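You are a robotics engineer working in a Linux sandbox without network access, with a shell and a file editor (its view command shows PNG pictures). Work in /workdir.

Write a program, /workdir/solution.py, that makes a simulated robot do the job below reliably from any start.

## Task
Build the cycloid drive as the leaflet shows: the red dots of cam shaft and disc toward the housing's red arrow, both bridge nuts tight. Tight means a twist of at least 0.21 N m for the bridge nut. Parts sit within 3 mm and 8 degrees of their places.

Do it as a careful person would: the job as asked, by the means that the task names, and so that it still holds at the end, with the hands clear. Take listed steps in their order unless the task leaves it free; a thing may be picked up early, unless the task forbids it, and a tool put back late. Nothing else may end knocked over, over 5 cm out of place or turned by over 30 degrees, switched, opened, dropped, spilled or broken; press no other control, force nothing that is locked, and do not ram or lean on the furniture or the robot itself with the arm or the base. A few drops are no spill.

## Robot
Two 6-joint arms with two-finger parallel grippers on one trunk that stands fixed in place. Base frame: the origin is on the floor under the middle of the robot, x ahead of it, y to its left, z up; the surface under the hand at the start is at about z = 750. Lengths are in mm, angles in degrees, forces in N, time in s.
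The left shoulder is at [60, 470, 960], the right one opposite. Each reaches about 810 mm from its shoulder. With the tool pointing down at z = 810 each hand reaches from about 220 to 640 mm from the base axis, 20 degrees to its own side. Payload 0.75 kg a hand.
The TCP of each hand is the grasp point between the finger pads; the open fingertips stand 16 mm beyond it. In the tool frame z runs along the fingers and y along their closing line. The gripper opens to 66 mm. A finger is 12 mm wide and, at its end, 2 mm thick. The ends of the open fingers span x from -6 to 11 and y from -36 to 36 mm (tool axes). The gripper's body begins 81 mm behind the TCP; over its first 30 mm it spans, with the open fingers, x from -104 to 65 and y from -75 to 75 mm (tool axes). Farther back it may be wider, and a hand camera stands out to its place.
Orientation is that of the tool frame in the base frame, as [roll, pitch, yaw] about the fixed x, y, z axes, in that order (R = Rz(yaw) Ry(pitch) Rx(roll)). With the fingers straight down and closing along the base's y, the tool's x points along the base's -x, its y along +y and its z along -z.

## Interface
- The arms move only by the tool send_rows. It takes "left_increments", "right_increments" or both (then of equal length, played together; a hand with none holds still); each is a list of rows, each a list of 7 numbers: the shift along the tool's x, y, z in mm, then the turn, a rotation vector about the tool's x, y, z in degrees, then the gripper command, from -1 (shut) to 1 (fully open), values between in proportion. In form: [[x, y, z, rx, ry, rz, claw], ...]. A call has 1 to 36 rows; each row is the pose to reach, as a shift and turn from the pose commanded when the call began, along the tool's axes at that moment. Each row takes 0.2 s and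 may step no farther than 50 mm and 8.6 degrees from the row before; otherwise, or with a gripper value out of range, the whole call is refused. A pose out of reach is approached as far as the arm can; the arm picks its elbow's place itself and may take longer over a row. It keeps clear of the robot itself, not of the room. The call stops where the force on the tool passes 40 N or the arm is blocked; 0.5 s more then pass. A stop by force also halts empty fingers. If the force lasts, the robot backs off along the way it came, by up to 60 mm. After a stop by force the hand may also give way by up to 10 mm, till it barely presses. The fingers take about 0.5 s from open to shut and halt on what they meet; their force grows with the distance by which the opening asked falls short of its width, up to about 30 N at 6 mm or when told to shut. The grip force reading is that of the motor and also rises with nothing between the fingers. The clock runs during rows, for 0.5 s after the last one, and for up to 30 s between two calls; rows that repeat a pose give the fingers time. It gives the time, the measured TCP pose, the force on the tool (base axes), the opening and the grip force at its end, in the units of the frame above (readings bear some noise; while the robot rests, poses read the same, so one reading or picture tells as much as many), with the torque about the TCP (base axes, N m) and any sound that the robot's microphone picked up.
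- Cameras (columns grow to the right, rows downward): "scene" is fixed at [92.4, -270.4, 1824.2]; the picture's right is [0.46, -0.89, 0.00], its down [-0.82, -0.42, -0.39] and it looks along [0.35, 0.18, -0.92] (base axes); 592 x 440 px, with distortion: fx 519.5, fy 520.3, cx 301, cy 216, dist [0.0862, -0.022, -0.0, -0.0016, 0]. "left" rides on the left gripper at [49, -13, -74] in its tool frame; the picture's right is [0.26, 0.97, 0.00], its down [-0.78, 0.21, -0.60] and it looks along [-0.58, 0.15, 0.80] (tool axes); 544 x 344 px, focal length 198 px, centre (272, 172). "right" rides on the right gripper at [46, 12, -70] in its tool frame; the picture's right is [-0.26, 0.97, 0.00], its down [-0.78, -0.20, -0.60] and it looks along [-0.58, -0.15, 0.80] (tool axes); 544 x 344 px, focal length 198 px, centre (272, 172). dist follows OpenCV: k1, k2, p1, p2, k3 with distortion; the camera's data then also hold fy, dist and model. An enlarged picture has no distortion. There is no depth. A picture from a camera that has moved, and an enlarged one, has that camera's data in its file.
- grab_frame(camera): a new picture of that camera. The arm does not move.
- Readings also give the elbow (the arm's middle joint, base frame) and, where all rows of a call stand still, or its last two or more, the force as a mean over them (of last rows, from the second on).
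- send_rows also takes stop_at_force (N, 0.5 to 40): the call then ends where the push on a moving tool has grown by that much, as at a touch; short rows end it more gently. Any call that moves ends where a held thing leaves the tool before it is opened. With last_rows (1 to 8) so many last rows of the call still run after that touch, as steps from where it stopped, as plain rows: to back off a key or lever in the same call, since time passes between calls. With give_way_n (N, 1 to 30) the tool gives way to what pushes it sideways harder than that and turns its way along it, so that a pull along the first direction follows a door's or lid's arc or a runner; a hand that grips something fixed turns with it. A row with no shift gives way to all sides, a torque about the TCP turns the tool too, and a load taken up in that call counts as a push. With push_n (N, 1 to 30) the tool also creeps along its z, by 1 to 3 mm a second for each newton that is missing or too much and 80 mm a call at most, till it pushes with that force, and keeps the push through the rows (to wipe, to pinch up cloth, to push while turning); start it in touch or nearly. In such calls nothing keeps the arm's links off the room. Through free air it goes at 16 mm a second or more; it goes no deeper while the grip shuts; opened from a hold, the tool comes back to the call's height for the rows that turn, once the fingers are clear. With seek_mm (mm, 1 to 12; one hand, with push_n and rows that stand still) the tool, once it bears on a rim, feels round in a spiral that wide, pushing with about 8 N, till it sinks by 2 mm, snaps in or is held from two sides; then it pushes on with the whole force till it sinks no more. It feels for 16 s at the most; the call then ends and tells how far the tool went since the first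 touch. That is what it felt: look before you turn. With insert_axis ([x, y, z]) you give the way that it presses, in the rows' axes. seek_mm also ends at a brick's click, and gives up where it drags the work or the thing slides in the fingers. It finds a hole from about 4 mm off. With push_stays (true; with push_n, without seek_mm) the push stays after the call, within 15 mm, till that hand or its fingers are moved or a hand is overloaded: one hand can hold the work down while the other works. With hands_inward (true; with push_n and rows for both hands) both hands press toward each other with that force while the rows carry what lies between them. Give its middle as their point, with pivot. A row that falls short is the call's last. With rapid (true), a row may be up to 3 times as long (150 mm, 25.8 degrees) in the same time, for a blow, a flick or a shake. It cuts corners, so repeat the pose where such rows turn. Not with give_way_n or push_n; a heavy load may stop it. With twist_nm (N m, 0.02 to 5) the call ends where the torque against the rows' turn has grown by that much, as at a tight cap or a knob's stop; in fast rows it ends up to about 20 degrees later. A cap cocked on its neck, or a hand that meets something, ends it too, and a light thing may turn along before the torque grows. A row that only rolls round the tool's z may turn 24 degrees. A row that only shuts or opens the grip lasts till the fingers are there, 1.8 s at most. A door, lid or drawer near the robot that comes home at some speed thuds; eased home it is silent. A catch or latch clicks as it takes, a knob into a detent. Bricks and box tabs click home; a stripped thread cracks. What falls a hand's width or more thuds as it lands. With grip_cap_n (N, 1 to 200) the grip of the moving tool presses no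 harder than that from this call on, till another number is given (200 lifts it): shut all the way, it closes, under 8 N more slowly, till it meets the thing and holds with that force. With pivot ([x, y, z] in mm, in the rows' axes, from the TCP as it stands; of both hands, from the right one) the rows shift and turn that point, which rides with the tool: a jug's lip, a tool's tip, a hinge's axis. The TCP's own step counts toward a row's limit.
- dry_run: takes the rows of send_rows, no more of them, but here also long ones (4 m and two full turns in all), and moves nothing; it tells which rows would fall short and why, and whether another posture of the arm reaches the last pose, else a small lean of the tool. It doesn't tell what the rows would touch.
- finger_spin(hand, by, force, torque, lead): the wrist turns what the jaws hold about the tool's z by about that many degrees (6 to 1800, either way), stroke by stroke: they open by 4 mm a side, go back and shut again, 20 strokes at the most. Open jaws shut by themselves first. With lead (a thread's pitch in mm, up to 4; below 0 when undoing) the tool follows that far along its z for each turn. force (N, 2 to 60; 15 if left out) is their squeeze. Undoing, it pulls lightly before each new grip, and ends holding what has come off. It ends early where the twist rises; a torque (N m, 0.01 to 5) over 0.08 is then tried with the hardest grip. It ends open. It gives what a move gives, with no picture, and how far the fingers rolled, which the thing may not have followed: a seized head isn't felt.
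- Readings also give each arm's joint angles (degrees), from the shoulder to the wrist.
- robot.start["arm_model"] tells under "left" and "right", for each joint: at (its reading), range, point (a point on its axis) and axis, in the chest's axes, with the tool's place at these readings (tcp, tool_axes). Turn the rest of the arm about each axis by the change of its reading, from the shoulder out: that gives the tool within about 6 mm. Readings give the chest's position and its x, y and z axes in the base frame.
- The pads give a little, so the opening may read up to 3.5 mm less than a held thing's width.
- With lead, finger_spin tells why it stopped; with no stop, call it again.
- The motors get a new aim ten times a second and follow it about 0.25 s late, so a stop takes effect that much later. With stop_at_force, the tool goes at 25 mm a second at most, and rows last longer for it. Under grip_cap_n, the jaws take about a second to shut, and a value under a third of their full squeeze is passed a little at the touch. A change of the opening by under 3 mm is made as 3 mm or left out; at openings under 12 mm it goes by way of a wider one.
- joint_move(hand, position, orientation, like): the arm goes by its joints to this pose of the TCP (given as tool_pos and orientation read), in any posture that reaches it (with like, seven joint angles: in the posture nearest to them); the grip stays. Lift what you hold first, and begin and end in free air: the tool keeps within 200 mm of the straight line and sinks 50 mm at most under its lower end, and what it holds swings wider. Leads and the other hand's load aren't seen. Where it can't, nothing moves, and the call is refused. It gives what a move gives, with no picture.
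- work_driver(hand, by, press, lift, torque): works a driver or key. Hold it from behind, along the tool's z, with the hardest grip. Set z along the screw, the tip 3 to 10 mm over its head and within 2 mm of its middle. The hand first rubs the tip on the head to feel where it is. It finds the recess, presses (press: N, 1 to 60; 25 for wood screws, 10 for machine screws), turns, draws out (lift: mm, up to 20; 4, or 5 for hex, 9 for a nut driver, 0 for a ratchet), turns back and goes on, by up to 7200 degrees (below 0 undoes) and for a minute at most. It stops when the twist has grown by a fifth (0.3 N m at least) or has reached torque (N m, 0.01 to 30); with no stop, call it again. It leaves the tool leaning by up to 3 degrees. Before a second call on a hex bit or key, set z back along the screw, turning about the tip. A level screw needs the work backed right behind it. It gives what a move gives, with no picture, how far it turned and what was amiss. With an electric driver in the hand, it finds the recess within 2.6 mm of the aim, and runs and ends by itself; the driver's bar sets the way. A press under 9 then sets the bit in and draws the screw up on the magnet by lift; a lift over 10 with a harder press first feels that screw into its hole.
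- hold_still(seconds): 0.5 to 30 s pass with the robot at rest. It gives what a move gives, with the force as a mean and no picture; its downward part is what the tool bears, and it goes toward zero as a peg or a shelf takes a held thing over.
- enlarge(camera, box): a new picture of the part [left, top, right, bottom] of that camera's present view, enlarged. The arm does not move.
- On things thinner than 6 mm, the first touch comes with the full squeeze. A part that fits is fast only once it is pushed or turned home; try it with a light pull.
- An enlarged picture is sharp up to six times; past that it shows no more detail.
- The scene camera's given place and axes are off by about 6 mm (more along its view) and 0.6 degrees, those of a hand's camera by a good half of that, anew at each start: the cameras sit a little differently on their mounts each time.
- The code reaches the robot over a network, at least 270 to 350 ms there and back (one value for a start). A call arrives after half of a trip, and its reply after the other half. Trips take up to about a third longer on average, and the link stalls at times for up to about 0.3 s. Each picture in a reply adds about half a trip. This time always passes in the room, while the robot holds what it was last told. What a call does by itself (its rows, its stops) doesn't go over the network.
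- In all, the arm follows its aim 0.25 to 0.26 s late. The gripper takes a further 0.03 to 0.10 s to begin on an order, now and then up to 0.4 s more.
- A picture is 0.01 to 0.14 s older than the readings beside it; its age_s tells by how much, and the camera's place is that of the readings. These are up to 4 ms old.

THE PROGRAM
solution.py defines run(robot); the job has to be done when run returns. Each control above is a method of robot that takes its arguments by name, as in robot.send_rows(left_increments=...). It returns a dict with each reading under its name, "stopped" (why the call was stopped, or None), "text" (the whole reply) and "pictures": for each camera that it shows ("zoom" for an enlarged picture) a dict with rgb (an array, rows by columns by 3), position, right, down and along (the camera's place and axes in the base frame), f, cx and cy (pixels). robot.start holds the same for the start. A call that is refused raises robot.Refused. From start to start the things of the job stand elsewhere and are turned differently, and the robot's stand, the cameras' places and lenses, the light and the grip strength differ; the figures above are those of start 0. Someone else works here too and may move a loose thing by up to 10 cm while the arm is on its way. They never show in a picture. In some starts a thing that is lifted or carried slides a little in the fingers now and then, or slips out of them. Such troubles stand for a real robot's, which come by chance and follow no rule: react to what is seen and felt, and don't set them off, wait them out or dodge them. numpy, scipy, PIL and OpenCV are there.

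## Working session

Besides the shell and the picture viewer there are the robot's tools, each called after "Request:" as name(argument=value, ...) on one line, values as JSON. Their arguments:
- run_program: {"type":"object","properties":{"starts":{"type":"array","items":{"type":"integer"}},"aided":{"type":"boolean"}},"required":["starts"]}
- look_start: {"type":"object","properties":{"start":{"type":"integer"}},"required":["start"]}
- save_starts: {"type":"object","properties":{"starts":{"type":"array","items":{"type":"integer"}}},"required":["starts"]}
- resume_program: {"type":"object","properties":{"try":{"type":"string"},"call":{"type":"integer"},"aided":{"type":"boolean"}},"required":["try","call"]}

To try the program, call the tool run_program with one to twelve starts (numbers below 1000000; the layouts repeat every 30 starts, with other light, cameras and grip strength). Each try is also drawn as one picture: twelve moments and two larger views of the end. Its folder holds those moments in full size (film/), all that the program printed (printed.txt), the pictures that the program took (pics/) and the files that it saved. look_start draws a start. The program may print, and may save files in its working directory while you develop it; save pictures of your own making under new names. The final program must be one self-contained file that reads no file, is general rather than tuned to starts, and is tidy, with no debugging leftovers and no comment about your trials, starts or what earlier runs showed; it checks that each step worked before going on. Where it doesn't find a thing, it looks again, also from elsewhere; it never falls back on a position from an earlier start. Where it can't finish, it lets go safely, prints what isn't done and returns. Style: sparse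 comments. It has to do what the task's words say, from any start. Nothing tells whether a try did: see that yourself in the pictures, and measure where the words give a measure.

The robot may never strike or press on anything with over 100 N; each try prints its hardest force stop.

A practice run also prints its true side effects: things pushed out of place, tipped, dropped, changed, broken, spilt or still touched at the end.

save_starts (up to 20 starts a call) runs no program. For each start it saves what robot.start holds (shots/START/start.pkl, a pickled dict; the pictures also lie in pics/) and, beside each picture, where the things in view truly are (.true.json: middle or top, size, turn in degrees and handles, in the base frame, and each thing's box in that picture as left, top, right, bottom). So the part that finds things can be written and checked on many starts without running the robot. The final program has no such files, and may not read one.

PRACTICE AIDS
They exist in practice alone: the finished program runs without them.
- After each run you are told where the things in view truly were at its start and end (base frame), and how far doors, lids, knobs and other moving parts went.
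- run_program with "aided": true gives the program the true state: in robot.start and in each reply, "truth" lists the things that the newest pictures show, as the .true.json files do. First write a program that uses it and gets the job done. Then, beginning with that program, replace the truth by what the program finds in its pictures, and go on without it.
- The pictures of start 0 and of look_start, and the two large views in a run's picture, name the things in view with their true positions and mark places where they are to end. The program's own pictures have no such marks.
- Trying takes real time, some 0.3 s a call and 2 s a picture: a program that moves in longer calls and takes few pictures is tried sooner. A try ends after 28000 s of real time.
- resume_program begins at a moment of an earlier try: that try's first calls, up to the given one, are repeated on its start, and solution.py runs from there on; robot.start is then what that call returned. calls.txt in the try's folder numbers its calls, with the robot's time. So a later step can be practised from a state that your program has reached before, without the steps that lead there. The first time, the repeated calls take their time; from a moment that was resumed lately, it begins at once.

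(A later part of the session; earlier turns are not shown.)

```bash
cd /workdir; cat src/48_find.py; cat trace.py t11.py t12.py
```

```text
# ---------------------------------------------------------------- finding things

WORKSPACE = np.array([(190.0, -620.0), (650.0, 520.0)])
ON_SIDE = turn(-Y * np.pi / 2)  # mark up, as the cam shaft rolls to rest


def ground_points(low, high, step):
    return lattice(np.arange(low[0], high[0], step), np.arange(low[1], high[1], step), (TABLE,))


def search_mats(views):
    """The two dark squares on the light table, from all views laid together."""
    step, low = 3.0, WORKSPACE[0] - 60
    points = ground_points(low, WORKSPACE[1] + 60, step) + Z * MAT_HEIGHT
    total, count = np.zeros(len(points)), np.zeros(len(points))
    for view in views:
        seen = view.shows(points, [OWN_FRAME])
        total[seen] += np.log(sample(view.rgb, view.project(points[seen])).mean(1) + 10)
        count[seen] += 1
    size = (len(np.unique(points[:, 0])), -1)
    light = np.where(count > 0, total / np.maximum(count, 1), np.nan).reshape(size).astype(np.float32)
    along = np.linspace(-0.45, 0.45, 16) * MAT_SIDE
    best, yaws = np.zeros(light.shape), np.zeros(light.shape)
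    margin = int(MAT_SIDE / step)
    padded = np.pad(light, margin, constant_values=np.nan)

    def moved(offset):
        i, j = np.rint(offset[:2] / step).astype(int) + margin
        return padded[i:i + light.shape[0], j:j + light.shape[1]]

    for yaw in np.arange(0, 90, 3) * DEG:
        score = 0
        for out, across in (polar(1, yaw + np.array([k, k + 1]) * np.pi / 2) for k in range(4)):
            for place in out * MAT_SIDE / 2 + along[:, None] * across:
                score += np.nan_to_num(np.clip(moved(place + 7 * out) - moved(place - 7 * out), -0.3, 0.3))
        yaws[score > best] = yaw
        best = np.maximum(best, score)
    mats, best = [], best.ravel() / (0.3 * 4 * len(along))
    while len(mats) < 2 and best.max() > 0.4:
        at = points[best.argmax()] * [1, 1, 0] + Z * TABLE
        mats.append(Thing(MAT, standing(at, yaws.ravel()[best.argmax()])))
        best[np.linalg.norm(points - at, axis=1) < MAT_SIDE] = 0
    return mats


def sharpen(thing, view, others=(), reach=5.0, slack=(0.2, 0.1 * DEG), turns=((0, 0, 0),), least=0.4):
    """Corrects the thing's pose by one more view, and gives the fit."""
    slack, middle = np.repeat(slack, 3), thing.middle
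    view = view.coarse(middle, thing.kind.detail)
    step = max(0.8, reach / 12, 1.0 / view.scale(middle))
    starts = [shift(middle) @ turn(vector) @ shift(-middle) @ thing.pose for vector in turns]
    found = match(view, thing.shape, starts, grid(reach, step, view.pose[:3, :2].T), step, others, keep=2)
    room = np.linalg.inv(thing.spread + np.diag(slack ** 2))
    spans = np.array([1.6, 0.9, 0.5, 0.3]) * max(1.0, step / 1.2) ** np.array([1, 1, 0.5, 0])
    fits = [Fit(view, thing.shape, pose, thing.pose, room, others, spans) for _, pose in found or [(0, thing.pose)]]
    if found and thing.kind in (PIN, SHAFT) and view.scale(middle) > 4:
        starts = [shift(unit(middle - view.eye) * depth) @ found[0][1] for depth in range(-4, 5, 2)]
        found = match(view, thing.shape, starts, grid(2.4, 0.4, view.pose[:3, :2].T), 0.45, others, keep=2)
        fits += [Fit(view, thing.shape, pose, thing.pose, room, others, (0.7, 0.5, 0.3)) for _, pose in found]
    fit = max(fits, key=lambda item: item.score)
    if fit.score > least:
        firmness, pull = fit.softened(slack)
        thing.learn(firmness, firmness @ gap(thing.pose, fit.pose) + pull)
    return fit


def fit_held(load, view, others=()):
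    """The fit of a part between the fingers, where it may have slid, and swung about their closing line."""
    kind, pad = load.kind, np.array([PAD_X, 0, TIP - 4])
    view = view.coarse(load.middle, kind.detail)
    small, found = view.coarse(load.middle, 4.0), []
    offsets = lattice(np.arange(-16, 17) / 2, (-0.4, 0, 0.4), np.arange(-24, 29) / 2)
    for pitch in np.sinh(np.arange(-14, 15) / 4) * 3 * DEG:
        pose = shift(pad) @ turn(Y * pitch) @ shift(-pad) @ load.pose
        points, normals, _ = small.contour(kind.shape, pose, others)
        if len(points) >= 12:
            thin = slice(None, None, len(points) // 120 + 1)
            oddness = np.log1p(((offsets / [1, 0.4, 0.8]) ** 2).sum(1) + (pitch / (1.5 * DEG)) ** 2)
            scores = small.scan(points[thin], normals[thin], offsets) - 0.025 * oddness
            found.append((scores.max(), shift(offsets[scores.argmax()]) @ pose))
    firmness = loose(np.array([0.4, 0.3, 0.3]), np.array([1, 1, 2]) * DEG)
    spans = (np.clip(kind.span / 36, 0.8, 1.6), 0.8, 0.5, 0.3)
    fits = [(score, Fit(view, kind.shape, pose, pose, firmness, others, spans))
            for score, pose in sorted(found, key=lambda item: -item[0])[:3]]
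    return max(fits, key=lambda item: item[0] + item[1].score, default=(0, None))[1]


@functools.lru_cache(maxsize=None)
def rests(kind, step, askew):
    """The ways in which such a part may rest, with its middle over the origin; askew, propped up on something."""
    def yaws(arc, radius):
        count = int(arc * radius / (2.5 * step)) + 1
        return [turn(Z * arc * k / count) for k in range(count)]

    poses = yaws(kind.period / (4 if askew and kind is DISC else 1), {SHAFT: ECCENTRIC, FLANGE: 0}.get(kind, kind.radius))
    if askew and kind is BRIDGE:
        poses = [pose @ turn(way * tilt * DEG) for pose in poses for tilt in ((X * 12), (Y * 25)) for way in (1, -1)]
    elif askew or kind is BUSH:
        tilts = {DISC: (20, 38), FLANGE: (20, 54), BUSH: (0, 24), NUT: (24,)}.get(kind, ())
        poses = [turn(axis) @ pose for pose in poses for tilt in tilts
                 for axis in polar(tilt * DEG, np.arange(8 if tilt else 1) * np.pi / 4)]
    if kind.rolls:
        poses += [yaw @ turn(Y * pitch * DEG) @ ON_SIDE for pitch in ((-40, -18, 18, 40) if askew else (0,))
                  for yaw in yaws(np.pi * (2 - kind.reversible), kind.span / 2.5)]
    return np.array([kind.resting(pose) for pose in poses])


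def streaks(eye):
    """Lines along the side of a pin that faces the eye, where its gloss draws stripes."""
    points = np.concatenate([polar(PIN.radius, heading(eye) + side * DEG, np.linspace(3, PIN.height - 3, 7))
                             for side in (-36, -12, 12, 36)])
    return points, np.tile(Z, (len(points), 1))


@functools.lru_cache(maxsize=2000)
def rough_outline(kind, way, glossy):
    eye = 250 * unit(np.array(way))
    points, tangents = kind.shape.outline(eye)
    thin = slice(None, None, len(points) // 60 + 1)
    lines = [(points[thin], tangents[thin])] + [streaks(eye)] * glossy
    return tuple(np.concatenate(column) for column in zip(*lines))


def glance(kind, pose, view, step, offsets):
    """How well a view agrees with such a part in this pose, for each shift of it."""
    small = view.coarse(pose[:3, 3], 1.8 / step)
    way = tuple(np.rint(6 * unit((view.eye - pose[:3, 3]) @ pose[:3, :3])))
    return small.scan(*small.place(rough_outline(kind, way, kind is PIN and lies(pose)), pose), offsets)


def rating(kind, fit):
    """The fit's score; for a lying pin, its stripes count as well."""
    if kind is not PIN or not lies(fit.pose):
        return fit.score
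    small = fit.view.coarse(fit.pose[:3, 3], 2.0)
    gloss = small.scan(*small.place(streaks(carry(inverse(fit.pose), small.eye)), fit.pose), np.zeros((1, 3)))[0]
    return fit.score + 0.4 * (min(gloss, 0.55) - 0.4)


def candidates(kind, poses, view, ground, step):
    """The likeliest of these poses on these points of the ground, by one view."""
    inner = Z * min(kind.height / 2, 14)
    points = ground[view.shows(ground + inner, border=8)]
    if len(points):
        points = points[view.coarse(points.mean(0), 1.8 / step).likely(kind, points + inner)]
    tiles = (points[:, :2] // max(64, kind.span)) @ [1, 100]
    found = []
    for tile in np.unique(tiles):
        places = points[tiles == tile]
        centre = places.mean(0)
        scores = np.array([glance(kind, pose, view, step, places - centre) for pose in shift(centre) @ poses])
        best = scores.max(0)
        while best.max() > 0.22:
            k = best.argmax()
            found.append((best[k], shift(places[k]) @ poses[scores[:, k].argmax()]))
            best[np.linalg.norm(places - places[k], axis=1) < min(kind.span / 2, 20)] = 0
    return [pose for _, pose in sorted(found, key=lambda item: -item[0])[:40 if kind.rolls else 6]]


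def clash(thing, other):
    """Whether two things would fill the same room."""
    def inside(a, b):
        points = carry(inverse(b.pose) @ a.pose, np.r_[0.6 * a.kind.corners + 0.4 * a.kind.middle, [a.kind.middle]])
        return any(solid.distance(points).min() < -0.5 for solid in b.shape.solids)

    near = norm(thing.middle - other.middle) < (thing.kind.span + other.kind.span) / 2
    propped = lies(thing.pose) and (other.kind is STAND or thing.kind is SHAFT and other.kind is PIN)
    return near and not propped and (inside(thing, other) or inside(other, thing))


def agreement(scores):
    """The views' mean score without the worst; one view alone counts for little."""
    return np.mean((sorted(scores)[::-1] + [0.28, 0.28])[:max(2, len(scores) - 1)])


def search_parts(kind, count, views, ground, known, others, area, ceiling, askew):
    """Likely parts of a kind, each with a score for how well the views agree on it."""
    step = float(np.clip(kind.span / 28, 1.8, 3.5))
    points = ground_points(*area, step)
    points[:, 2] = ground.height(points)
    points = points[points[:, 2] < ceiling] + Z * RAILS * (kind is BRIDGE)
    guesses = [Thing(kind, pose, 2.5, 8 * DEG) for view in views
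               for pose in candidates(kind, rests(kind, step, askew), view, points, step)]
    guesses = [thing for thing in guesses if not any(clash(thing, other) for other in known)]
    corners = np.array([thing.corners[::len(kind.corners) // 10 + 1] for thing in guesses])
    showing = {thing: [] for thing in guesses}
    for view in views if guesses else ():
        for thing, seen in zip(guesses, view.shows(corners.reshape(-1, 3), others).reshape(len(guesses), -1)):
            if seen.mean() > 0.6:
                showing[thing].append((glance(kind, thing.pose, view, step, grid(1.4 * step, step / 2)).max(), view))
    tried, found = [], []
    for thing in sorted(guesses, key=lambda guess: -agreement([score for score, _ in showing[guess]])):
        if sum(norm(thing.middle - middle) < 7 for middle in tried) > 1 or len(tried) > 10 + 3 * count:
            continue
        if any(clash(thing, other) for other in found if other.score > 0.6):
            continue
        tried.append(thing.middle)
        best = sorted(showing[thing], key=lambda item: -item[0])[:4]
        thing.score = agreement([rating(kind, sharpen(thing, view, others, 4, (1.0, 0.3 * DEG))) for _, view in best])
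        found.append(thing)
    return found


def variants(thing):
    """The thing, and copies in the poses that it could be mistaken for."""
    if thing.kind is SHAFT and lies(thing.pose):
        cam, rolls = shift(ECCENTRIC * X), heading(thing.pose[2]) + np.arange(8) * np.pi / 4
        return [Thing(SHAFT, thing.pose @ cam @ turn(Z * roll) @ inverse(cam), 3.0, 8 * DEG) for roll in rolls]
    if thing.kind is NUT:
        return [Thing(NUT, pose, 3.0, 8 * DEG) for pose in (thing.pose, thing.pose @ NUT.flip)]
    axis, turns = thing.pose[:3, 2], [np.zeros(3)]
    if len(thing.kind.marks):
        turns += [axis * k * np.pi / 4 for k in range(1, 8)]
    if thing.kind is BUSH:
        turns += list(polar(14 * DEG, np.arange(6) * np.pi / 3))
    copies = [Thing(thing.kind, thing.pose, 3.0, 8 * DEG) for _ in turns]
    for other, vector in zip(copies, turns):
        other.turn_by(vector)
    return copies


def scrutinise(thing, views, others):
    """Settles the thing's pose by close views, and tells how well they agree with it."""
    rated = []
    for other in variants(thing):
        fits = [sharpen(other, view, others, 7, (0.8, 0.3 * DEG)) for view in views]
        score = np.mean([rating(thing.kind, fit) for fit in fits])
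        red = [v for fit in fits for v in fit.view.redness(carry(fit.pose, thing.kind.marks), [(thing.shape, fit.pose)])]
        favour = {NUT: other.pose[2, 2] < -0.7, SHAFT: other.pose[2, 0]}.get(thing.kind, 0)
        rated.append((score + 0.2 * np.mean(red + [0]) + 0.06 * favour, score, other.pose))
    _, score, thing.pose = max(rated, key=lambda item: item[0])
    return score


def align_flange(flange, views, others):
    """Turns the flange's pose to where low views show its pins."""
    pins, spins, total = flange_pins(), np.arange(0, 90, 0.5) * DEG, 0
    for view in views:
        seen = Thing(FLANGE, flange.pose, 2.0, 0.5 * DEG)
        pose = sharpen(seen, view, others).pose
        small, plate = view.coarse(seen.middle, 2.0), Shape().rod(36, 17.3, 22.3)
        outlines = [small.contour(pins, pose @ turn(Z * spin), others + [(plate, pose)]) for spin in spins]
        total += np.array([len(points) and len(points) * small.scan(points, normals, np.zeros((1, 3)))[0]
                           for points, normals, _ in outlines])
    flange.pose = flange.pose @ turn(Z * spins[np.argmax(total)])
    return total


def settle(thing, ground):
    """Puts the thing's pose squarely on the ground that it is nearest to."""
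    kind, axis = thing.kind, thing.pose[:3, 2]
    levels = np.r_[ground.height(thing.corners), ground.height(thing.corners, 3)]
    tip = np.cross(axis, unit(axis * (1 - Z if lies(thing.pose) else Z)))
    if norm(tip) < (12 if np.ptp(levels) < 1 else 4) * DEG:
        thing.turn_by(tip)
    if kind is BRIDGE:
        levels = np.r_[levels, levels + RAILS]
    rises = levels - thing.corners[:, 2].min()
    rise = rises[np.abs(rises).argmin()]
    thing.pose = shift(Z * rise * (abs(rise) < 5)) @ thing.pose

# ======== development harness ========
import sys, os, pickle, time, traceback
sys.path.insert(0,'/workdir')
np.set_printoptions(precision=2,suppress=True,linewidth=220)
LOG=open('trace.txt','w'); NOW=[0.0,0]; NK=[0]; TRUTH=[None]; KEEP=[False]
U=np.r_[1,1,1,DEG,DEG,DEG]
def say(*a): print(f'{NOW[0]:6.0f} #{NOW[1]}',*a,file=LOG,flush=True)
class Rec2:
    def __init__(s,robot):
        s._r=robot; s.start=robot.start; s.Refused=robot.Refused
        if 'left' not in s.start.get('pictures',{}) or 'right' not in s.start['pictures']: s.start=pickle.load(open('/workdir/shots/0/start.pkl','rb'))
    def __getattr__(s,name):
        def f(**kw):
            NOW[1]+=1
            r=getattr(s._r,name)(**kw); NOW[0]=r.get('time_s',NOW[0])
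            tr={t['name']:t for t in r.get('truth',[]) or []}
            if 'drive housing' in tr: TRUTH[0]={n.split()[-1]:round(float(wrap((tr[n]['yaw']-tr['drive housing']['yaw'])*DEG)/DEG)) for n in('cam shaft','lobed disc','output flange') if n in tr}
            if r.get('stopped'): say('STOPPED',name,r['stopped'])
            for l in r.get('text','').split('\n'):
                if 'sound' in l.lower() or 'crack' in l or 'thud' in l or 'out of reach' in l: say('SOUND',l[:150])
            return r
        return f
def keep(view,items,name):
    im=np.clip(255*(view.rgb/230.)**.7,0,255).astype(np.uint8)
    for sh,T,oth in items:
        P,_,_=view.contour(sh,T,oth)
        for u in view.project(P): cv2.circle(im,tuple(int(round(a*16)) for a in u),8,(0,255,0),-1,cv2.LINE_AA,4)
    cv2.imwrite(f'k{NK[0]:03d}_{name}.jpg',im[...,::-1]); NK[0]+=1
_sharpen=sharpen
def sharpen(thing,view,others=(),*a,**k):
    was=thing.pose; f=_sharpen(thing,view,others,*a,**k); who=sys._getframe(1).f_code.co_name
    if who=='<genexpr>': who='locate'
    if who not in('search_parts','scrutinise','survey','<listcomp>') and (who!='locate' or f.score>.45 or thing.kind is not SHAFT):
        say(f'  see {who} {thing.kind.name} k{NK[0]} sc {f.score:.2f} sh {f.share:.2f} d',gap(was,thing.pose)/U); keep(view,[(thing.shape,f.pose,others)],who)
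    return f
_scr=scrutinise
def scrutinise(thing,views,others):
    was=thing.pose; s=_scr(thing,views,others); say(f'  study {thing.kind.name} k{NK[0]} n{len(views)} sc {s:.2f}',thing.middle,'lean',round(lean(thing.pose)/DEG,1),'d',gap(was,thing.pose)/U)
    for v in views: keep(v,[(thing.shape,_sharpen(Thing(thing.kind,thing.pose,1.5,.2*DEG),v,others).pose,others)],'study')
    return s
_af=align_flange
def align_flange(fl,views,others):
    t=_af(fl,views,others); say('  flange yaw',round(yaw_of(fl.pose)/DEG,1),f'k{NK[0]}',np.round(t[::6]),t.max().round())
    for v in views:
        p=_sharpen(Thing(FLANGE,fl.pose,2,.2*DEG),v,others).pose; keep(v,[(flange_pins(),p,[(Shape().rod(36,17.3,22.3),p)])],'flange')
def wrapm(cls,name,fmt):
    f=getattr(cls,name)
    def g(*a,**k):
        try: r=f(*a,**k)
        except Exception as e: say(' ',name,'raised',repr(e)); raise
        say(' ',name,*fmt(r,*a,**k)); return r
    setattr(cls,name,g)
def st(a): return f"F{np.array(a.reply[a.side+'_ft_force']).round()} op{a.opening}"
def off(a,target):
    p=inverse(target)@a.tool@a.load.pose; return np.r_[(a.tool@a.load.pose)[:3,3]-target[:3,3],lean(p)/DEG,yaw_of(p)/DEG]
wrapm(Hands,'descend',lambda r,s,a,*x,**k:(r,st(a)))
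wrapm(Hands,'enter',lambda r,s,a,t,g,d=0:(r,g,off(a,t)))
wrapm(Hands,'wiggle',lambda r,s,a:(st(a),))
wrapm(Hands,'press',lambda r,s,a,t:(r,off(a,t),st(a)))
wrapm(Hands,'mesh',lambda r,s,a,t:(r,off(a,t),st(a)))
wrapm(Hands,'start_thread',lambda r,s,a,t,u:(r,len(u),off(a,t),st(a)))
wrapm(Hands,'stroke',lambda r,s,a,q,tw:(r,len(q),np.array(tw[-4:]),'z',round(a.tool[2,3]-TABLE-PLATE-NUT_LEVEL-TIP,1),st(a)))
_fo=Arm.follow
def follow(a,aims):
    _fo(a,aims)
    if a.twist>0.17 and a.opening<31: say('  twist',len(aims),round(a.twist,2),round((a.aim-a.joints)[5]/DEG,1),st(a))
Arm.follow=follow
wrapm(Hands,'grip_again',lambda r,s,a,t:(r,a.tool[:3,3]-t[0,:3,3],st(a)))
wrapm(Hands,'screw_down',lambda r,s,n:(r,))
wrapm(Hands,'insert',lambda r,s,a,p,seat:(r is not None,st(a)))
wrapm(Hands,'grip',lambda r,s,a,t,h,p=None:(a.side,t.kind.name,t.middle.round(),'lean',round(lean(t.pose)/DEG),'tilt',round(float(tilt_of(h))/DEG),None if r is None else gap(a.tool,r@h)/U,st(a)))
wrapm(Hands,'inspect',lambda r,s,a,o=():(r,carry(a.load.pose,Z*a.load.kind.level),a.load.pose[:3,2]))
wrapm(Hands,'set_down',lambda r,s,a,p,blind=0:(p[:3,3],round(lean(p)/DEG),blind))
wrapm(Hands,'locate',lambda r,s,p,h=None:(None if r is None else (r[:3,3]-p.pose[:3,3],round(lean(r)/DEG,1)),p.kind.name,'yaw',round(yaw_of(p.pose)/DEG,1),TRUTH[0] if p.kind is not PIN else ''))
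wrapm(Hands,'twist',lambda r,s,p,an:(round(an/DEG),))
wrapm(Fitter,'install',lambda r,s,k,seats:('DONE',k.name,f'cpu {time.process_time():.0f}'))
wrapm(Fitter,'confirm',lambda r,s,*a:(r[0],))
wrapm(Hands,'level',lambda r,s,a,o,l:(r,round(lean(a.tool@a.load.pose)/DEG,1)))
wrapm(Fitter,'take_off',lambda r,s,p:())
wrapm(Bench,'follow_housing',lambda r,s,a:(s.housing.pose[:3,3],yaw_of(s.housing.pose)/DEG))
wrapm(Bench,'search_near',lambda r,s,k,p:(k.name,p))
_bs=Plan.best_stop
def best_stop(s,a,*x):
    r=_bs(s,a,*x)
    if a.load: say('  best_stop',a.side,round(float(r[0]),1),'seat' if r[2] else 'spot',r[1][:3,3].round(),round(lean(r[1])/DEG))
    return r
Plan.best_stop=best_stop
wrapm(Plan,'any_grip',lambda r,s,t:(round(float(r.cost),1),r.arm.side,'width',r.width,'at',carry(r.hold,PAD).round(),'hand tilt',round(float(tilt_of(r.pose@r.hold))/DEG)))
_mr=Arm.may_reach
def may_reach(a,p):
    r=_mr(a,p)
    if not r: say('  BARRED',p[:3,3])
    return r
Arm.may_reach=may_reach
wrapm(Arm,'line_up',lambda r,a,p,pt:(carry(a.tool,pt)-carry(p,pt),'bend',round(a.joints[2]/DEG)))
wrapm(Hands,'seat',lambda r,s,a,t,*x:(r,off(a,t)))
_fh=fit_held
def fit_held(load,view,others=()):
    f=_fh(load,view,others)
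    if f: say(f'  held {load.kind.name} k{NK[0]} sc {f.score:.2f} sh {f.share:.2f} d',gap(load.pose,f.pose)/U); keep(view,[(load.shape,f.pose,others)],'held')
    return f
wrapm(Bench,'sweep',lambda r,*a:(len(r),'views'))
wrapm(Bench,'search',lambda r,s,k:(k.name,))
wrapm(Bench,'calibrate_arm',lambda r,s,a:(a.side,r,len(s.sightings),a.errors[:6]/DEG))
wrapm(Bench,'collect',lambda r,s,k,*a,**kw:(f'cpu {time.process_time():.0f}',[x.name for x in k],[(*t.middle.round().astype(int).tolist(),round(lean(t.pose)/DEG),round(float(getattr(t,'score',0)),2)) for x in k for t in s.loose if t.kind is x]))
_jog=Arm.jog
def jog(a,step,pace=4.0):
    was=a.joints; _jog(a,step,pace)
    if a.load: say('      jog',sys._getframe(1).f_code.co_name,step/DEG,'got',(a.joints-was)/DEG,(a.tool@a.load.pose)[:3,3])
Arm.jog=jog
_pl=Arm.play
def play(a,rows):
    was=a.joints; r=_pl(a,rows); rep=np.array(a.reply[a.side+'_joint angles'])
    if sys._getframe(1).f_code.co_name=='send' and (np.abs(a.aim-a.joints).max()>5*DEG or abs(rep[5]-a.joints[4]/DEG)>1):
        say('ASTRAY',a.side,len(rows),'from',(was/DEG).round(),'aim',(a.aim/DEG).round(),'is',(a.joints/DEG).round(),'rep',rep,[l[:200] for l in a.reply['text'].split('\n') if not l.startswith(('left_','right_','chest','time'))])
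    return r
Arm.play=play
KINDS={k.name:k for k in (HOUSING,MAT,STAND,PIN,SHAFT,BUSH,DISC,FLANGE,BRIDGE,NUT)}
def dump(f,name):
    b=f.bench; P=lambda L:[(t.kind.name,t.pose) for t in L]
    pickle.dump(dict(call=NOW[1],housing=b.housing.pose,mats=P(b.mats),loose=P(b.loose),fitted=P(b.fitted),extent=b.extent,busy=b.busy.side,rails=[p for _,p in b.rails],
        arms={a.side:dict(errors=a.errors,aim=a.aim,ways=a.ways,claw=a.claw,given_mount=a.given_mount,joints=a.joints,load=a.load and (a.load.kind.name,a.load.pose),wide=(a.wide.focal,a.wide.centre)) for a in b.arms}),open(f'state_{name}.pkl','wb'))
    say('STATE',name)
def restore(b,path):
    d=pickle.load(open(path,'rb')); NOW[1]=d['call']; T=lambda L:[Thing(KINDS[n],p) for n,p in L]
    b.housing=Thing(HOUSING,d['housing']); b.mats=T(d['mats']); b.loose=T(d['loose']); b.fitted=T(d['fitted']); b.extent=d['extent']; b.rails=[(Shape().slab(32,60,-RAILS,0),p) for p in d['rails']]
    for a in b.arms:
        e=dict(d['arms'][a.side]); w=e.pop('wide'); a.wide=View(Image(np.zeros((344,544,3),np.uint8)),*w,np.eye(4)); a.__dict__.update(e); a.load=a.load and Thing(KINDS[a.load[0]],a.load[1])
        if a.side==d['busy']: b.busy=a
    for a in b.arms: a.read(a.robot.hold_still(seconds=0.5))
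    return d
def truth(r,*names):
    return [(t['name'][-6:],t['centre'],t['yaw'],t['tilt'],{k:v for k,v in t.items() if k not in('name','centre','yaw','tilt','size','foot_top_z','box')}) for t in r.get('truth',[]) if any(n in t['name'] for n in names)]

def staged(name):
    f=getattr(Fitter,name)
    def g(s): f(s); dump(s,name[4:])
    setattr(Fitter,name,g)
for n in ('pins','shaft','bush','disc','flange','bridge','nuts'): staged('fit_'+n)
_ft=Fitter.fetch
def fetch(s,kind,seats): dump(s,f'f{NOW[1]}'); return _ft(s,kind,seats)
Fitter.fetch=fetch
_run=run
def run(robot):
    try:
        R=Rec2(robot); _run(R); verdict(R)
    except Exception: say(traceback.format_exc()); print('CRASH',traceback.format_exc()[-300:])
def verdict(R):
    if 'truth' not in R.start: return
    r=R.grab_frame(camera='scene'); pickle.dump(r.get('truth'),open('end_truth.pkl','wb')); say('END',TRUTH[0])
def resume(robot,path,*names):
    f=Fitter(Rec2(robot)); restore(f.bench,path)
    try:
        for n in names: getattr(f,'fit_'+n)()
        f.withdraw()
    except Exception: say(traceback.format_exc()); print('FAILED',traceback.format_exc()[-300:])

# practice only: let go of parts in mid-air
import random,re
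random.seed(os.getcwd())
DROPS={PIN:2,SHAFT:1,BUSH:1,DISC:1,FLANGE:1,BRIDGE:1,NUT:2}
_send=Arm.send
def send(a,path):
    k=a.load and a.load.kind
    if k and DROPS.get(k) and len(path)>12 and sys._getframe(2).f_code.co_name=='travel' and sys._getframe(3).f_code.co_name=='insert' and random.random()<(0.3 if k is PIN else 1):
        DROPS[k]-=1; n=random.randint(6,min(30,len(path)-3)); _send(a,path[:n-3])
        rows=a.rows_for(path[n-3:n+2]); a.aim=path[n+1]; c=2*min(66,a.load.width+16)/66-1
        a.read(a.robot.send_rows(**{a.side+'_increments':np.c_[rows,[-1,-1,c,c,c]].tolist()})); at=a.tool[:3,3]
        a.send([a.aim]*3); a.back_off()
        r=a.robot.grab_frame(camera='scene')
        say('FORCED DROP',k.name,n,len(path),at.round(),[(t['centre'],t['tilt']) for t in r.get('truth',[]) if t['name'].endswith(k.name) and (k is not PIN or t['centre'][2] not in (771,781))])
        raise Stopped('dropped')
    _send(a,path)
Arm.send=send
_col=Bench.collect
def collect(b,kinds,views,area,ceiling,askew=False):
    if not askew and len(views)<20:
        pickle.dump(dict(kind=kinds[0].name,area=area,ceiling=ceiling,views=[(v.rgb,v.focal,v.centre,v.pose) for v in views]),open(f'views_{NOW[1]}.pkl','wb')); dump(type('F',(),dict(bench=b)),f'v{NOW[1]}')
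    return _col(b,kinds,views,area,ceiling,askew)
Bench.collect=collect
_scr2=scrutinise
def scrutinise(thing,views,others):
    if thing.kind in (SHAFT,NUT) and thing.pose[2,2]<0.9 or thing.kind is NUT:
        pickle.dump(dict(kind=thing.kind.name,pose=thing.pose,k=NK[0],views=[(v.rgb,v.focal,v.centre,v.pose,v.screens) and (v.rgb,v.focal,v.centre,v.pose,v.arm.mount) for v in views]),open(f'study_{NOW[1]}.pkl','wb'))
    return _scr2(thing,views,others)
DROPS.clear(); DROPS[SHAFT]=3; DROPS[NUT]=3
def search(b,kind): raise Unfinished('FULL SEARCH needed')
Bench.search=search
_st=Hands.start_thread
def start_thread(*a): raise Unfinished('nut upright at the seat')
Hands.start_thread=start_thread
def run(robot):
    f=Fitter(Rec2(robot))
    try:
        f.bench.survey()
        for step in (f.fit_shaft,f.fit_nuts):
            try: step(); print(step.__name__,'ok')
            except Unfinished as e: print(e); f.withdraw(); f.lost.clear()
            if step==f.fit_shaft: f.bench.loose.remove(max([t for t in f.bench.loose if t.kind is NUT],key=lambda t:t.middle[1])) if 0 else None
    except Exception: say(traceback.format_exc()); print('CRASH',traceback.format_exc()[-300:])
```

```bash
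cd /workdir; cat src/40_arm.py src/50_room.py
```

```text
# ---------------------------------------------------------------- the arms

UPPER_ARM, FOREARM, HAND = 305.94, 300.0, 199.8
LOWEST = np.array([-150, -50, 20, -150, 8, -168]) * DEG
HIGHEST = np.array([150, 79, 150, 150, 118, 168]) * DEG
FULL_OPENING = 66.0

# A joint stops short of its aim by its play, which grows with the load, and droops under the load.
PLAY = np.array([0.12, 0.17, 0.17, 0.13, 0.17, 0.13]) * DEG
PLAY_PER_LOAD = np.array([0, 0.08, 0.08, 0, 0, 0]) * DEG
DROOP_PER_LOAD = np.array([0, 0.14, 0.14, 0.5, 0.35, 0]) * DEG
SMALL_STEP = np.array([0.05, 0.05, 0.05, 0.2, 0.2, 0.2]) * DEG
SHOULDER = np.eye(6)[1]

# An arm's errors: the joints' offsets, their bending per N m, and a nudge of the camera's mount.
ARM_USUAL = np.r_[np.array([0, 0.15, -0.6, 0, 0, 0, 0, 0, 0.15, 0.27, 0.17, 0]) * DEG, np.zeros(6)]
ARM_DOUBT = np.r_[np.array([1, 0.7, 0.7, 2.5, 1.7, 3.5, 0, 0.05, 0.08, 0.1, 0.1, 0]) * DEG, [4] * 3, [0.7 * DEG] * 3]


def about(axis, angle):
    c, s = np.cos(angle), np.sin(angle)
    i, j = (axis + 1) % 3, (axis + 2) % 3
    out = np.zeros(np.shape(angle) + (3, 3))
    out[..., axis, axis] = 1
    out[..., i, i], out[..., i, j], out[..., j, i], out[..., j, j] = c, -s, s, c
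    return out


def compose(rotation, position):
    pose = np.zeros(np.broadcast_shapes(rotation.shape[:-2], np.shape(position)[:-1]) + (4, 4))
    pose[..., :3, :3], pose[..., :3, 3], pose[..., 3, 3] = rotation, position, 1
    return pose


def pointing_down(yaw, tilt):
    """Tool axes that lean toward yaw by tilt, with the camera on the lower side."""
    return about(2, yaw) @ about(1, np.pi - tilt)


class Linkage:
    """The kinematics of one arm."""

    def __init__(self, shoulder):
        self.shoulder = np.array(shoulder, float)

    def chain(self, joints):
        """The joints' points and axes, and the tool's pose."""
        base = about(2, joints[..., 0])
        upper = base @ about(1, joints[..., 1])
        fore = upper @ about(1, joints[..., 2])
        rolled = fore @ about(2, joints[..., 3])
        tool = rolled @ about(1, joints[..., 4]) @ about(2, joints[..., 5])
        elbow = self.shoulder + UPPER_ARM * upper[..., 2]
        wrist = elbow + FOREARM * fore[..., 2]
        shoulder = np.broadcast_to(self.shoulder, wrist.shape)
        points = np.stack([shoulder, shoulder, elbow, wrist, wrist, wrist], -2)
        axes = np.stack([base[..., 2], base[..., 1], base[..., 1], fore[..., 2], rolled[..., 1], tool[..., 2]], -2)
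        return points, axes, compose(tool, wrist + HAND * tool[..., 2])

    def pose(self, joints):
        return self.chain(joints)[2]

    def joints(self, pose):
        wrist = pose[..., :3, 3] - HAND * pose[..., :3, 2] - self.shoulder
        cosine = ((wrist ** 2).sum(-1) - UPPER_ARM ** 2 - FOREARM ** 2) / (2 * UPPER_ARM * FOREARM)
        bend = np.arccos(np.clip(cosine, -1, 1))
        swing = np.arctan2(wrist[..., 1], wrist[..., 0])
        lift = (np.arctan2(np.hypot(wrist[..., 0], wrist[..., 1]), wrist[..., 2])
                - np.arctan2(FOREARM * np.sin(bend), UPPER_ARM + FOREARM * np.cos(bend)))
        m = np.swapaxes(about(2, swing) @ about(1, lift + bend), -1, -2) @ pose[..., :3, :3]
        return np.stack([swing, lift, bend, np.arctan2(m[..., 1, 2], m[..., 0, 2]),
                         np.arccos(np.clip(m[..., 2, 2], -1, 1)), np.arctan2(m[..., 2, 1], -m[..., 2, 0])], -1)

    def torques(self, joints):
        """What the arm's own weight puts on each joint, in N m."""
        points, axes, tool = self.chain(joints)
        elbow, wrist = points[..., 2, :], points[..., 3, :]
        masses = [(0.79, 0.3 * self.shoulder + 0.7 * elbow, 2), (0.73, (elbow + wrist) / 2, 3),
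                  (0.9, wrist + 70 * tool[..., :3, 2] - 8 * tool[..., :3, 0], 6)]
        total = np.zeros(np.shape(joints))
        for mass, at, count in masses:
            lever = at[..., None, :] - points[..., :count, :]
            total[..., :count] += 0.0098 * mass * (axes[..., :count, 1] * lever[..., 0]
                                                   - axes[..., :count, 0] * lever[..., 1])
        return total

    def slopes(self, joints, point):
        """How a nudge about that point, carried by the tool, follows from the joints."""
        points, axes, _ = self.chain(joints)
        return np.c_[np.cross(axes, point - points), axes].T


def lens_pose(picture):
    axes = np.array([picture[key] for key in ("right", "down", "along")], float).T
    return compose(Rotation.from_matrix(axes).as_matrix(), np.array(picture["position"], float))


class Stopped(Exception):
    """The robot ended a move early."""


class Arm:
    """One arm. Joints are as the motors read them; poses are where the hand truly is."""

    def __init__(self, robot, side):
        self.robot, self.side = robot, side
        self.sign = 1 if side == "left" else -1
        self.linkage = Linkage((60, 470 * self.sign, 960))
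        self.read(robot.start)
        self.aim, self.ways, self.trim = self.joints, np.zeros(6), None
        self.claw = 1.0
        self.load, self.failures, self.barred = None, [], []
        wide = robot.start["pictures"][side]
        self.wide = View(Image(np.asarray(wide["rgb"])), wide["f"], (wide["cx"] - 0.5, wide["cy"] - 0.5), np.eye(4))
        self.given_mount = inverse(self.linkage.pose(self.joints)) @ lens_pose(wide)
        self.errors = ARM_USUAL.copy()

    def read(self, reply):
        self.reply = reply
        axes = Rotation.from_euler("xyz", reply[self.side + "_orientation"], degrees=True).as_matrix()
        self.joints = self.linkage.joints(compose(axes, np.array(reply[self.side + "_tool_pos"], float)))
        self.opening, self.twist = float(reply[self.side + "_opening"]), -axes[:, 2] @ reply[self.side + "_ft_torque"]
        return reply

    def true_joints(self, joints, errors=None):
        errors = self.errors if errors is None else errors
        return joints + errors[:6] + errors[6:12] * self.linkage.torques(joints)

    def pose_at(self, joints):
        return self.linkage.pose(self.true_joints(joints))

    def joints_for(self, pose):
        joints = self.linkage.joints(pose)
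        return 2 * joints - self.true_joints(joints)

    def leeway(self, joints):
        """How far the joints are from their limits, or, as a like angle, the hand from the arm's own foot."""
        reach = np.linalg.norm((self.linkage.pose(joints)[..., :3, 3] - self.linkage.shoulder)[..., :2], axis=-1)
        return np.minimum(np.minimum(joints - LOWEST, HIGHEST - joints).min(-1), (reach - 175) / UPPER_ARM)

    @property
    def tool(self):
        return self.pose_at(self.joints)

    @property
    def mount(self):
        return nudge(self.given_mount, self.errors[12:])

    def picture(self, points=None):
        """A view of the whole field, or enlarged so that it just holds these points."""
        if points is None:
            shot = self.robot.grab_frame(camera=self.side)["pictures"][self.side]
        else:
            uv, size = self.wide.seen_from(self.tool @ self.mount).project(points), self.wide.size
            box = size * np.clip(((uv.max(0) - uv.min(0)) / size).max(), 1 / 6, 1)
            corner = np.clip((uv.max(0) + uv.min(0) - box) / 2, 0, size - box)
            box = [int(round(v)) for v in (*corner, *(corner + box))]
            shot = self.robot.enlarge(camera=self.side, box=box)["pictures"]["zoom"]
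        self.joints = self.linkage.joints(lens_pose(shot) @ inverse(self.given_mount))
        screens = [(finger_solids(self.opening), np.eye(4))] + ([self.load.body] if self.load else [])
        return View(Image(np.asarray(shot["rgb"])), float(shot["f"]), (shot["cx"] - 0.5, shot["cy"] - 0.5),
                    self.tool @ self.mount, [(shape, inverse(self.mount) @ pose) for shape, pose in screens], self)

    def rows_for(self, path):
        steps = inverse(self.linkage.pose(self.aim)) @ self.linkage.pose(np.array(path))
        return np.c_[steps[:, :3, 3], Rotation.from_matrix(steps[:, :3, :3]).as_rotvec(degrees=True)]

    def order(self, rows):
        return {self.side + "_increments": np.c_[rows, np.full(len(rows), self.claw)].tolist()}

    def play(self, rows):
        return self.read(self.robot.send_rows(**self.order(rows)))["stopped"]

    def may_reach(self, pose):
        """Whether the robot lets the hand come that near to its body."""
        above, there = self.joints_for(np.array([shift(Z * 90) @ pose, shift([-4, 0, -3]) @ pose]))
        text = self.robot.dry_run(**self.order(self.rows_for([*np.linspace(self.aim, above, 9)[1:], there])))["text"]
        return not ("robot's body" in text and "last pose" in text)

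    def send(self, path):
        """Plays a list of joint aims, one a row."""
        for first in range(0, len(path), 36):
            rows, self.aim = self.rows_for(path[first:first + 36]), path[first:first + 36][-1]
            reason = self.play(rows)
            lag = gap(self.linkage.pose(self.joints), self.linkage.pose(self.aim))
            if reason or "out of reach" in self.reply["text"] or norm(lag[:3]) > 45 or norm(lag[3:]) > 9 * DEG:
                self.back_off()
                raise Stopped(reason or "a pose was out of reach")

    def stride(self, start, end, pace):
        """Joint aims from start to end, in steps no longer than pace mm."""
        poses = self.linkage.pose(start + np.linspace(0, 1, 9)[:, None] * (end - start))
        steps = np.array([gap(a, b) for a, b in zip(poses, poses[1:])])
        rows = 8 * max(np.linalg.norm(steps[:, :3], axis=1).max() / pace,
                       np.linalg.norm(steps[:, 3:], axis=1).max() / (min(8.0, pace / 2) * DEG))
        count = int(rows) + 1
        return list(start + (np.arange(1, count + 1) / count)[:, None] * (end - start))

    def lead(self, joints, ways):
        """The aim that brings the joints there when they move these ways."""
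        torques = self.linkage.torques(joints)
        return joints + ways * (PLAY + PLAY_PER_LOAD * np.abs(torques)) - DROOP_PER_LOAD * torques

    def go(self, stations, pace=45.0, onward=False):
        """Moves through these joint stations. Onward, it keeps the lead that the aim has now."""
        trim = self.aim - self.lead(self.joints, self.ways) if onward else 0.0
        path, last = [self.aim], self.joints
        for joints, step in zip(stations, np.broadcast_to(pace, len(stations))):
            ways = np.where(np.abs(joints - last) > 0.02 * DEG, np.sign(joints - last), self.ways)
            if (ways != self.ways).any():
                path += self.stride(path[-1], self.lead(last, ways) + trim, 45.0)
            path += self.stride(path[-1], self.lead(joints, ways) + trim, step)
            last, self.ways, self.trim = joints, ways, None
        self.send(path[1:] + path[-1:])

    def course(self, poses):
        """The aims for a row of closely spaced poses; joints that hardly move on the way get no lead."""
        joints = self.joints_for(poses)
        return self.lead(joints, np.clip(np.gradient(joints, axis=0) / (0.4 * DEG), -1, 1))

    def follow(self, aims):
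        self.ways, self.trim = np.zeros(6), None
        self.send(self.stride(self.aim, aims[0], 45.0) + [*aims[1:], aims[-1]])

    def correction(self, pose, point):
        """The step of the shoulder and the wrist that takes a point of the tool to where that pose has it.

        These follow small steps well; the other joints, and a shoulder that turns back, do not.
        """
        step, used, weights = np.zeros(6), [1, 3, 4, 5], np.array([1, 1, 1, 5, 5, 60])
        for _ in range(3):
            now = self.pose_at(self.joints + step)
            miss = np.r_[carry(pose, point) - carry(now, point), turn_of(pose @ inverse(now))]
            slopes = self.linkage.slopes(self.true_joints(self.joints + step), carry(now, point))[:, used]
            step[used] += np.linalg.lstsq(slopes * weights[:, None], miss * weights, rcond=None)[0]
        return np.maximum(step, np.where(SHOULDER, 0, -np.inf))

    def jog(self, step, pace=4.0):
        """Moves on by a small step. Joints that are to stay get an aim in the middle of their play."""
        trim = self.aim - self.lead(self.joints, self.ways)
        if self.trim is not None:
            trim[3:] = (self.trim + (trim - self.trim) * (self.ways != 0) / 2)[3:]
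        self.ways, self.trim = np.clip(step / SMALL_STEP, -1, 1), trim
        start = self.lead(self.joints, self.ways) + trim
        self.send(self.stride(self.aim, start, 45.0) + self.stride(start, start + step, pace) + [start + step])

    def steer(self, pose, point):
        self.jog(self.correction(pose, point))
        return carry(pose, point) - carry(self.tool, point)

    def line_up(self, pose, point):
        """Sets the wrist so that lowering the shoulder alone takes the point to where that pose has it."""
        goal = carry(pose, point)
        for _ in range(6):
            step, height = self.correction(pose, point), carry(self.tool, point)[2] - goal[2]
            if height < 8 and norm((carry(self.pose_at(self.joints + step * SHOULDER), point) - goal)[:2]) < 0.5:
                return
            step[1] *= 1 - 6 / height if height > 8 else 0
            self.jog(step)

    def sink(self, depth):
        self.jog(SHOULDER * depth / norm((self.tool[:3, 3] - self.linkage.shoulder)[:2]), 2.0)

    def unwind(self):
        self.send([np.r_[self.aim[:5], self.joints[5]]])

    def jump(self, joints):
        """Goes there by an order that doesn't build on the last aim."""
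        self.ways, self.trim = np.zeros(6), None
        aim = self.lead(joints, self.ways)
        pose = self.linkage.pose(aim)
        angles = Rotation.from_matrix(pose[:3, :3]).as_euler("xyz", degrees=True)
        self.read(self.robot.joint_move(hand=self.side, position=pose[:3, 3].tolist(), orientation=angles.tolist(),
                                        like=list(self.reply[self.side + "_joint angles"])))
        self.aim = aim

    def back_off(self):
        """Rises from wherever the last order has left the aim, and takes a known aim again."""
        if not self.load:
            self.set_opening(self.opening + 12)
        self.play(np.outer([0, 0, 10, 20, 30, 40, 40], np.r_[self.tool[2, :3], 0, 0, 0]))
        self.jump(np.clip(self.joints, LOWEST, HIGHEST))

    def set_opening(self, opening):
        self.claw = float(np.clip(2 * opening / FULL_OPENING - 1, -1, 1))

    def open_to(self, opening, rows=3):
        self.set_opening(opening)
        self.send([self.aim] * rows)


# ---------------------------------------------------------------- room to move

CLUTTER = TABLE + 68


def own_frame():
    """The plate that the arms stand on, and their feet."""
    shape = Shape()
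    shape.solids = [block((0, -700, TABLE), (178, 700, 833))]
    for y in (470, -470):
        shape.rod(120, TABLE, 843, (60, y)).rod(98, TABLE, 900, (60, y))
    return shape, np.eye(4)


OWN_FRAME = own_frame()


class Terrain:
    """The height of everything on the table, to tell where a hand may go."""

    ORIGIN, SIZE = np.array([60.0, -760.0]), (760, 1520)
    LEAFLET_LEAN, LEAFLET_HEIGHT = 0.45, 270.0

    def __init__(self, bodies, leaflet=np.inf, sides=(-np.inf, np.inf)):
        x, y = (np.arange(count) + first for count, first in zip(self.SIZE, self.ORIGIN))
        self.heights = np.full(self.SIZE, TABLE, np.float32)
        self.heights[:, (y < sides[0]) | (y > sides[1])] = CLUTTER
        wall = TABLE + np.clip((x - leaflet) / self.LEAFLET_LEAN, 0, self.LEAFLET_HEIGHT)
        np.maximum(self.heights, wall[:, None], out=self.heights)
        for shape, pose in [OWN_FRAME] + bodies:
            for solid in shape.solids:
                self.paint(solid, pose)
        self.widened = {0: self.heights}

    def paint(self, solid, pose):
        corners = carry(pose, solid.corners)[:, :2] - self.ORIGIN
        low = np.clip(np.floor(corners.min(0)), 0, self.SIZE).astype(int)
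        high = np.clip(np.ceil(corners.max(0)) + 1, 0, self.SIZE).astype(int)
        x, y = np.ogrid[low[0]:high[0], low[1]:high[1]]
        planes = solid.planes @ inverse(pose)
        steep = np.where(np.abs(planes[:, 2]) < 1e-4, 1e-4, planes[:, 2])
        z = -((x[..., None] + self.ORIGIN[0]) * planes[:, 0] + (y[..., None] + self.ORIGIN[1]) * planes[:, 1]
              + planes[:, 3] - 0.3) / steep
        top, bottom = z[..., steep > 0].min(-1), z[..., steep < 0].max(-1)
        window = self.heights[low[0]:high[0], low[1]:high[1]]
        window[:] = np.where(top >= bottom, np.maximum(window, top - 0.3), window)

    def height(self, points, margin=0):
        """The greatest height within margin of each point."""
        if margin not in self.widened:
            kernel = cv2.getStructuringElement(cv2.MORPH_ELLIPSE if margin < 8 else cv2.MORPH_RECT,
                                               (2 * margin + 1,) * 2)
            self.widened[margin] = cv2.dilate(self.heights, kernel)
        cells = np.clip(np.rint(points[..., :2] - self.ORIGIN).astype(int), 0, np.array(self.SIZE) - 1)
        return self.widened[margin][cells[..., 0], cells[..., 1]]

    def headroom(self, poses, points, margin, floor=TABLE):
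        """For each pose, how far the lowest of these points stays above what is beneath it."""
        placed = np.swapaxes(poses[..., :3, :3] @ points.T, -1, -2) + poses[..., None, :3, 3]
        return (placed[..., 2] - np.maximum(self.height(placed, margin), floor)).min(-1)


def hull_points(arm):
    points = [finger_points(max(arm.opening, (arm.claw + 1) * FULL_OPENING / 2))[::2], BODY_POINTS]
    if arm.load:
        corners = arm.load.corners
        points += [corners[::len(corners) // 80 + 1], carry(arm.load.pose, arm.load.shape.points[::4])]
    return np.concatenate(points)


def raised(arm, pose, rise):
    """The joints for the pose that much higher, drawn in where it would be out of reach."""
    pose = shift(Z * rise) @ pose
    inward = unit((arm.linkage.shoulder - pose[:3, 3]) * [1, 1, 0])
    for pull in range(0, 100, 2):
        joints = arm.joints_for(shift(inward * pull) @ pose)
        if joints[2] >= LOWEST[2] - 5 * DEG and joints[1] <= HIGHEST[1] + DEG:
            break
    return np.clip(joints, LOWEST - 5 * DEG, HIGHEST + 3 * DEG)


def travel(arm, terrain, goal):
    """Goes straight up, across above anything that may stand on the table, and down to the goal's joints."""
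    points, ends = hull_points(arm), (arm.tool, arm.pose_at(goal))
    lows = np.array([carry(pose, points)[:, 2].min() for pose in ends])
    options = []
    for level in CLUTTER + np.array([25, 40, 55, 75, 100, 130, 165, 200]):
        rises = np.maximum(level - lows, 0)
        first, last = (raised(arm, pose, rise) for pose, rise in zip(ends, rises))
        poses = arm.pose_at(first + np.linspace(0, 1, 40)[:, None] * (last - first))
        options.append((min(terrain.headroom(poses, points, 15, CLUTTER).min(), 18), -level, *rises))
        if options[-1][0] == 18:
            break
    up, down = max(options)[2:]
    legs = [(raised(arm, ends[0], rise), pace) for rise, pace in ((15, 8), (45, 20), (up, 35)) if 1 < rise <= up]
    legs += [(raised(arm, ends[1], rise), pace) for rise, pace in ((down, 45), (30, 30)) if 1 < rise <= down]
    arm.go(*zip(*legs, (goal, 20 if down > 1 else 45)))


def viewpoint(arm, terrain, point, distance, way):
    """Joints from which the camera sees the point from about that far, and about along way."""
    swing = heading(point - arm.linkage.shoulder)
    yaw, tilt, reach = (v.ravel() for v in np.meshgrid(
        swing + np.arange(-165, 166, 15) * DEG, np.arange(-30, 51, 10) * DEG, (1, 1.2, 1.5, 2)))
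    lens = arm.mount[:3, 3]
    ray = unit(np.array([30 if way[2] < -0.55 else -70, 0, TIP]) - lens)
    axes = pointing_down(yaw, tilt)
    poses = compose(axes, point - axes @ lens - (axes @ ray) * (distance * reach)[:, None])
    joints = arm.joints_for(poses)
    cost = (np.arccos(np.clip(axes @ ray @ way, -1, 1)) / (10 * DEG) + 4 * (reach - 1)
            + np.abs(joints - arm.joints).max(1) / (90 * DEG) + np.abs(joints[:, 3]) / (60 * DEG))
    cost += 1e3 * (arm.leeway(joints) < 0) + 1e3 * (terrain.headroom(poses, hull_points(arm), 15, CLUTTER) < 18)
    return joints[cost.argmin()] if cost.min() < 1e3 else None


def slanted(bearing, angle):
    """The way of a look toward bearing, by angle off straight down."""
    return polar(np.sin(angle), bearing, -np.cos(angle))


def box_around(point, reach, low=0.0, high=0.0):
    return point + lattice((-reach, reach), (-reach, reach), (low, high))
```

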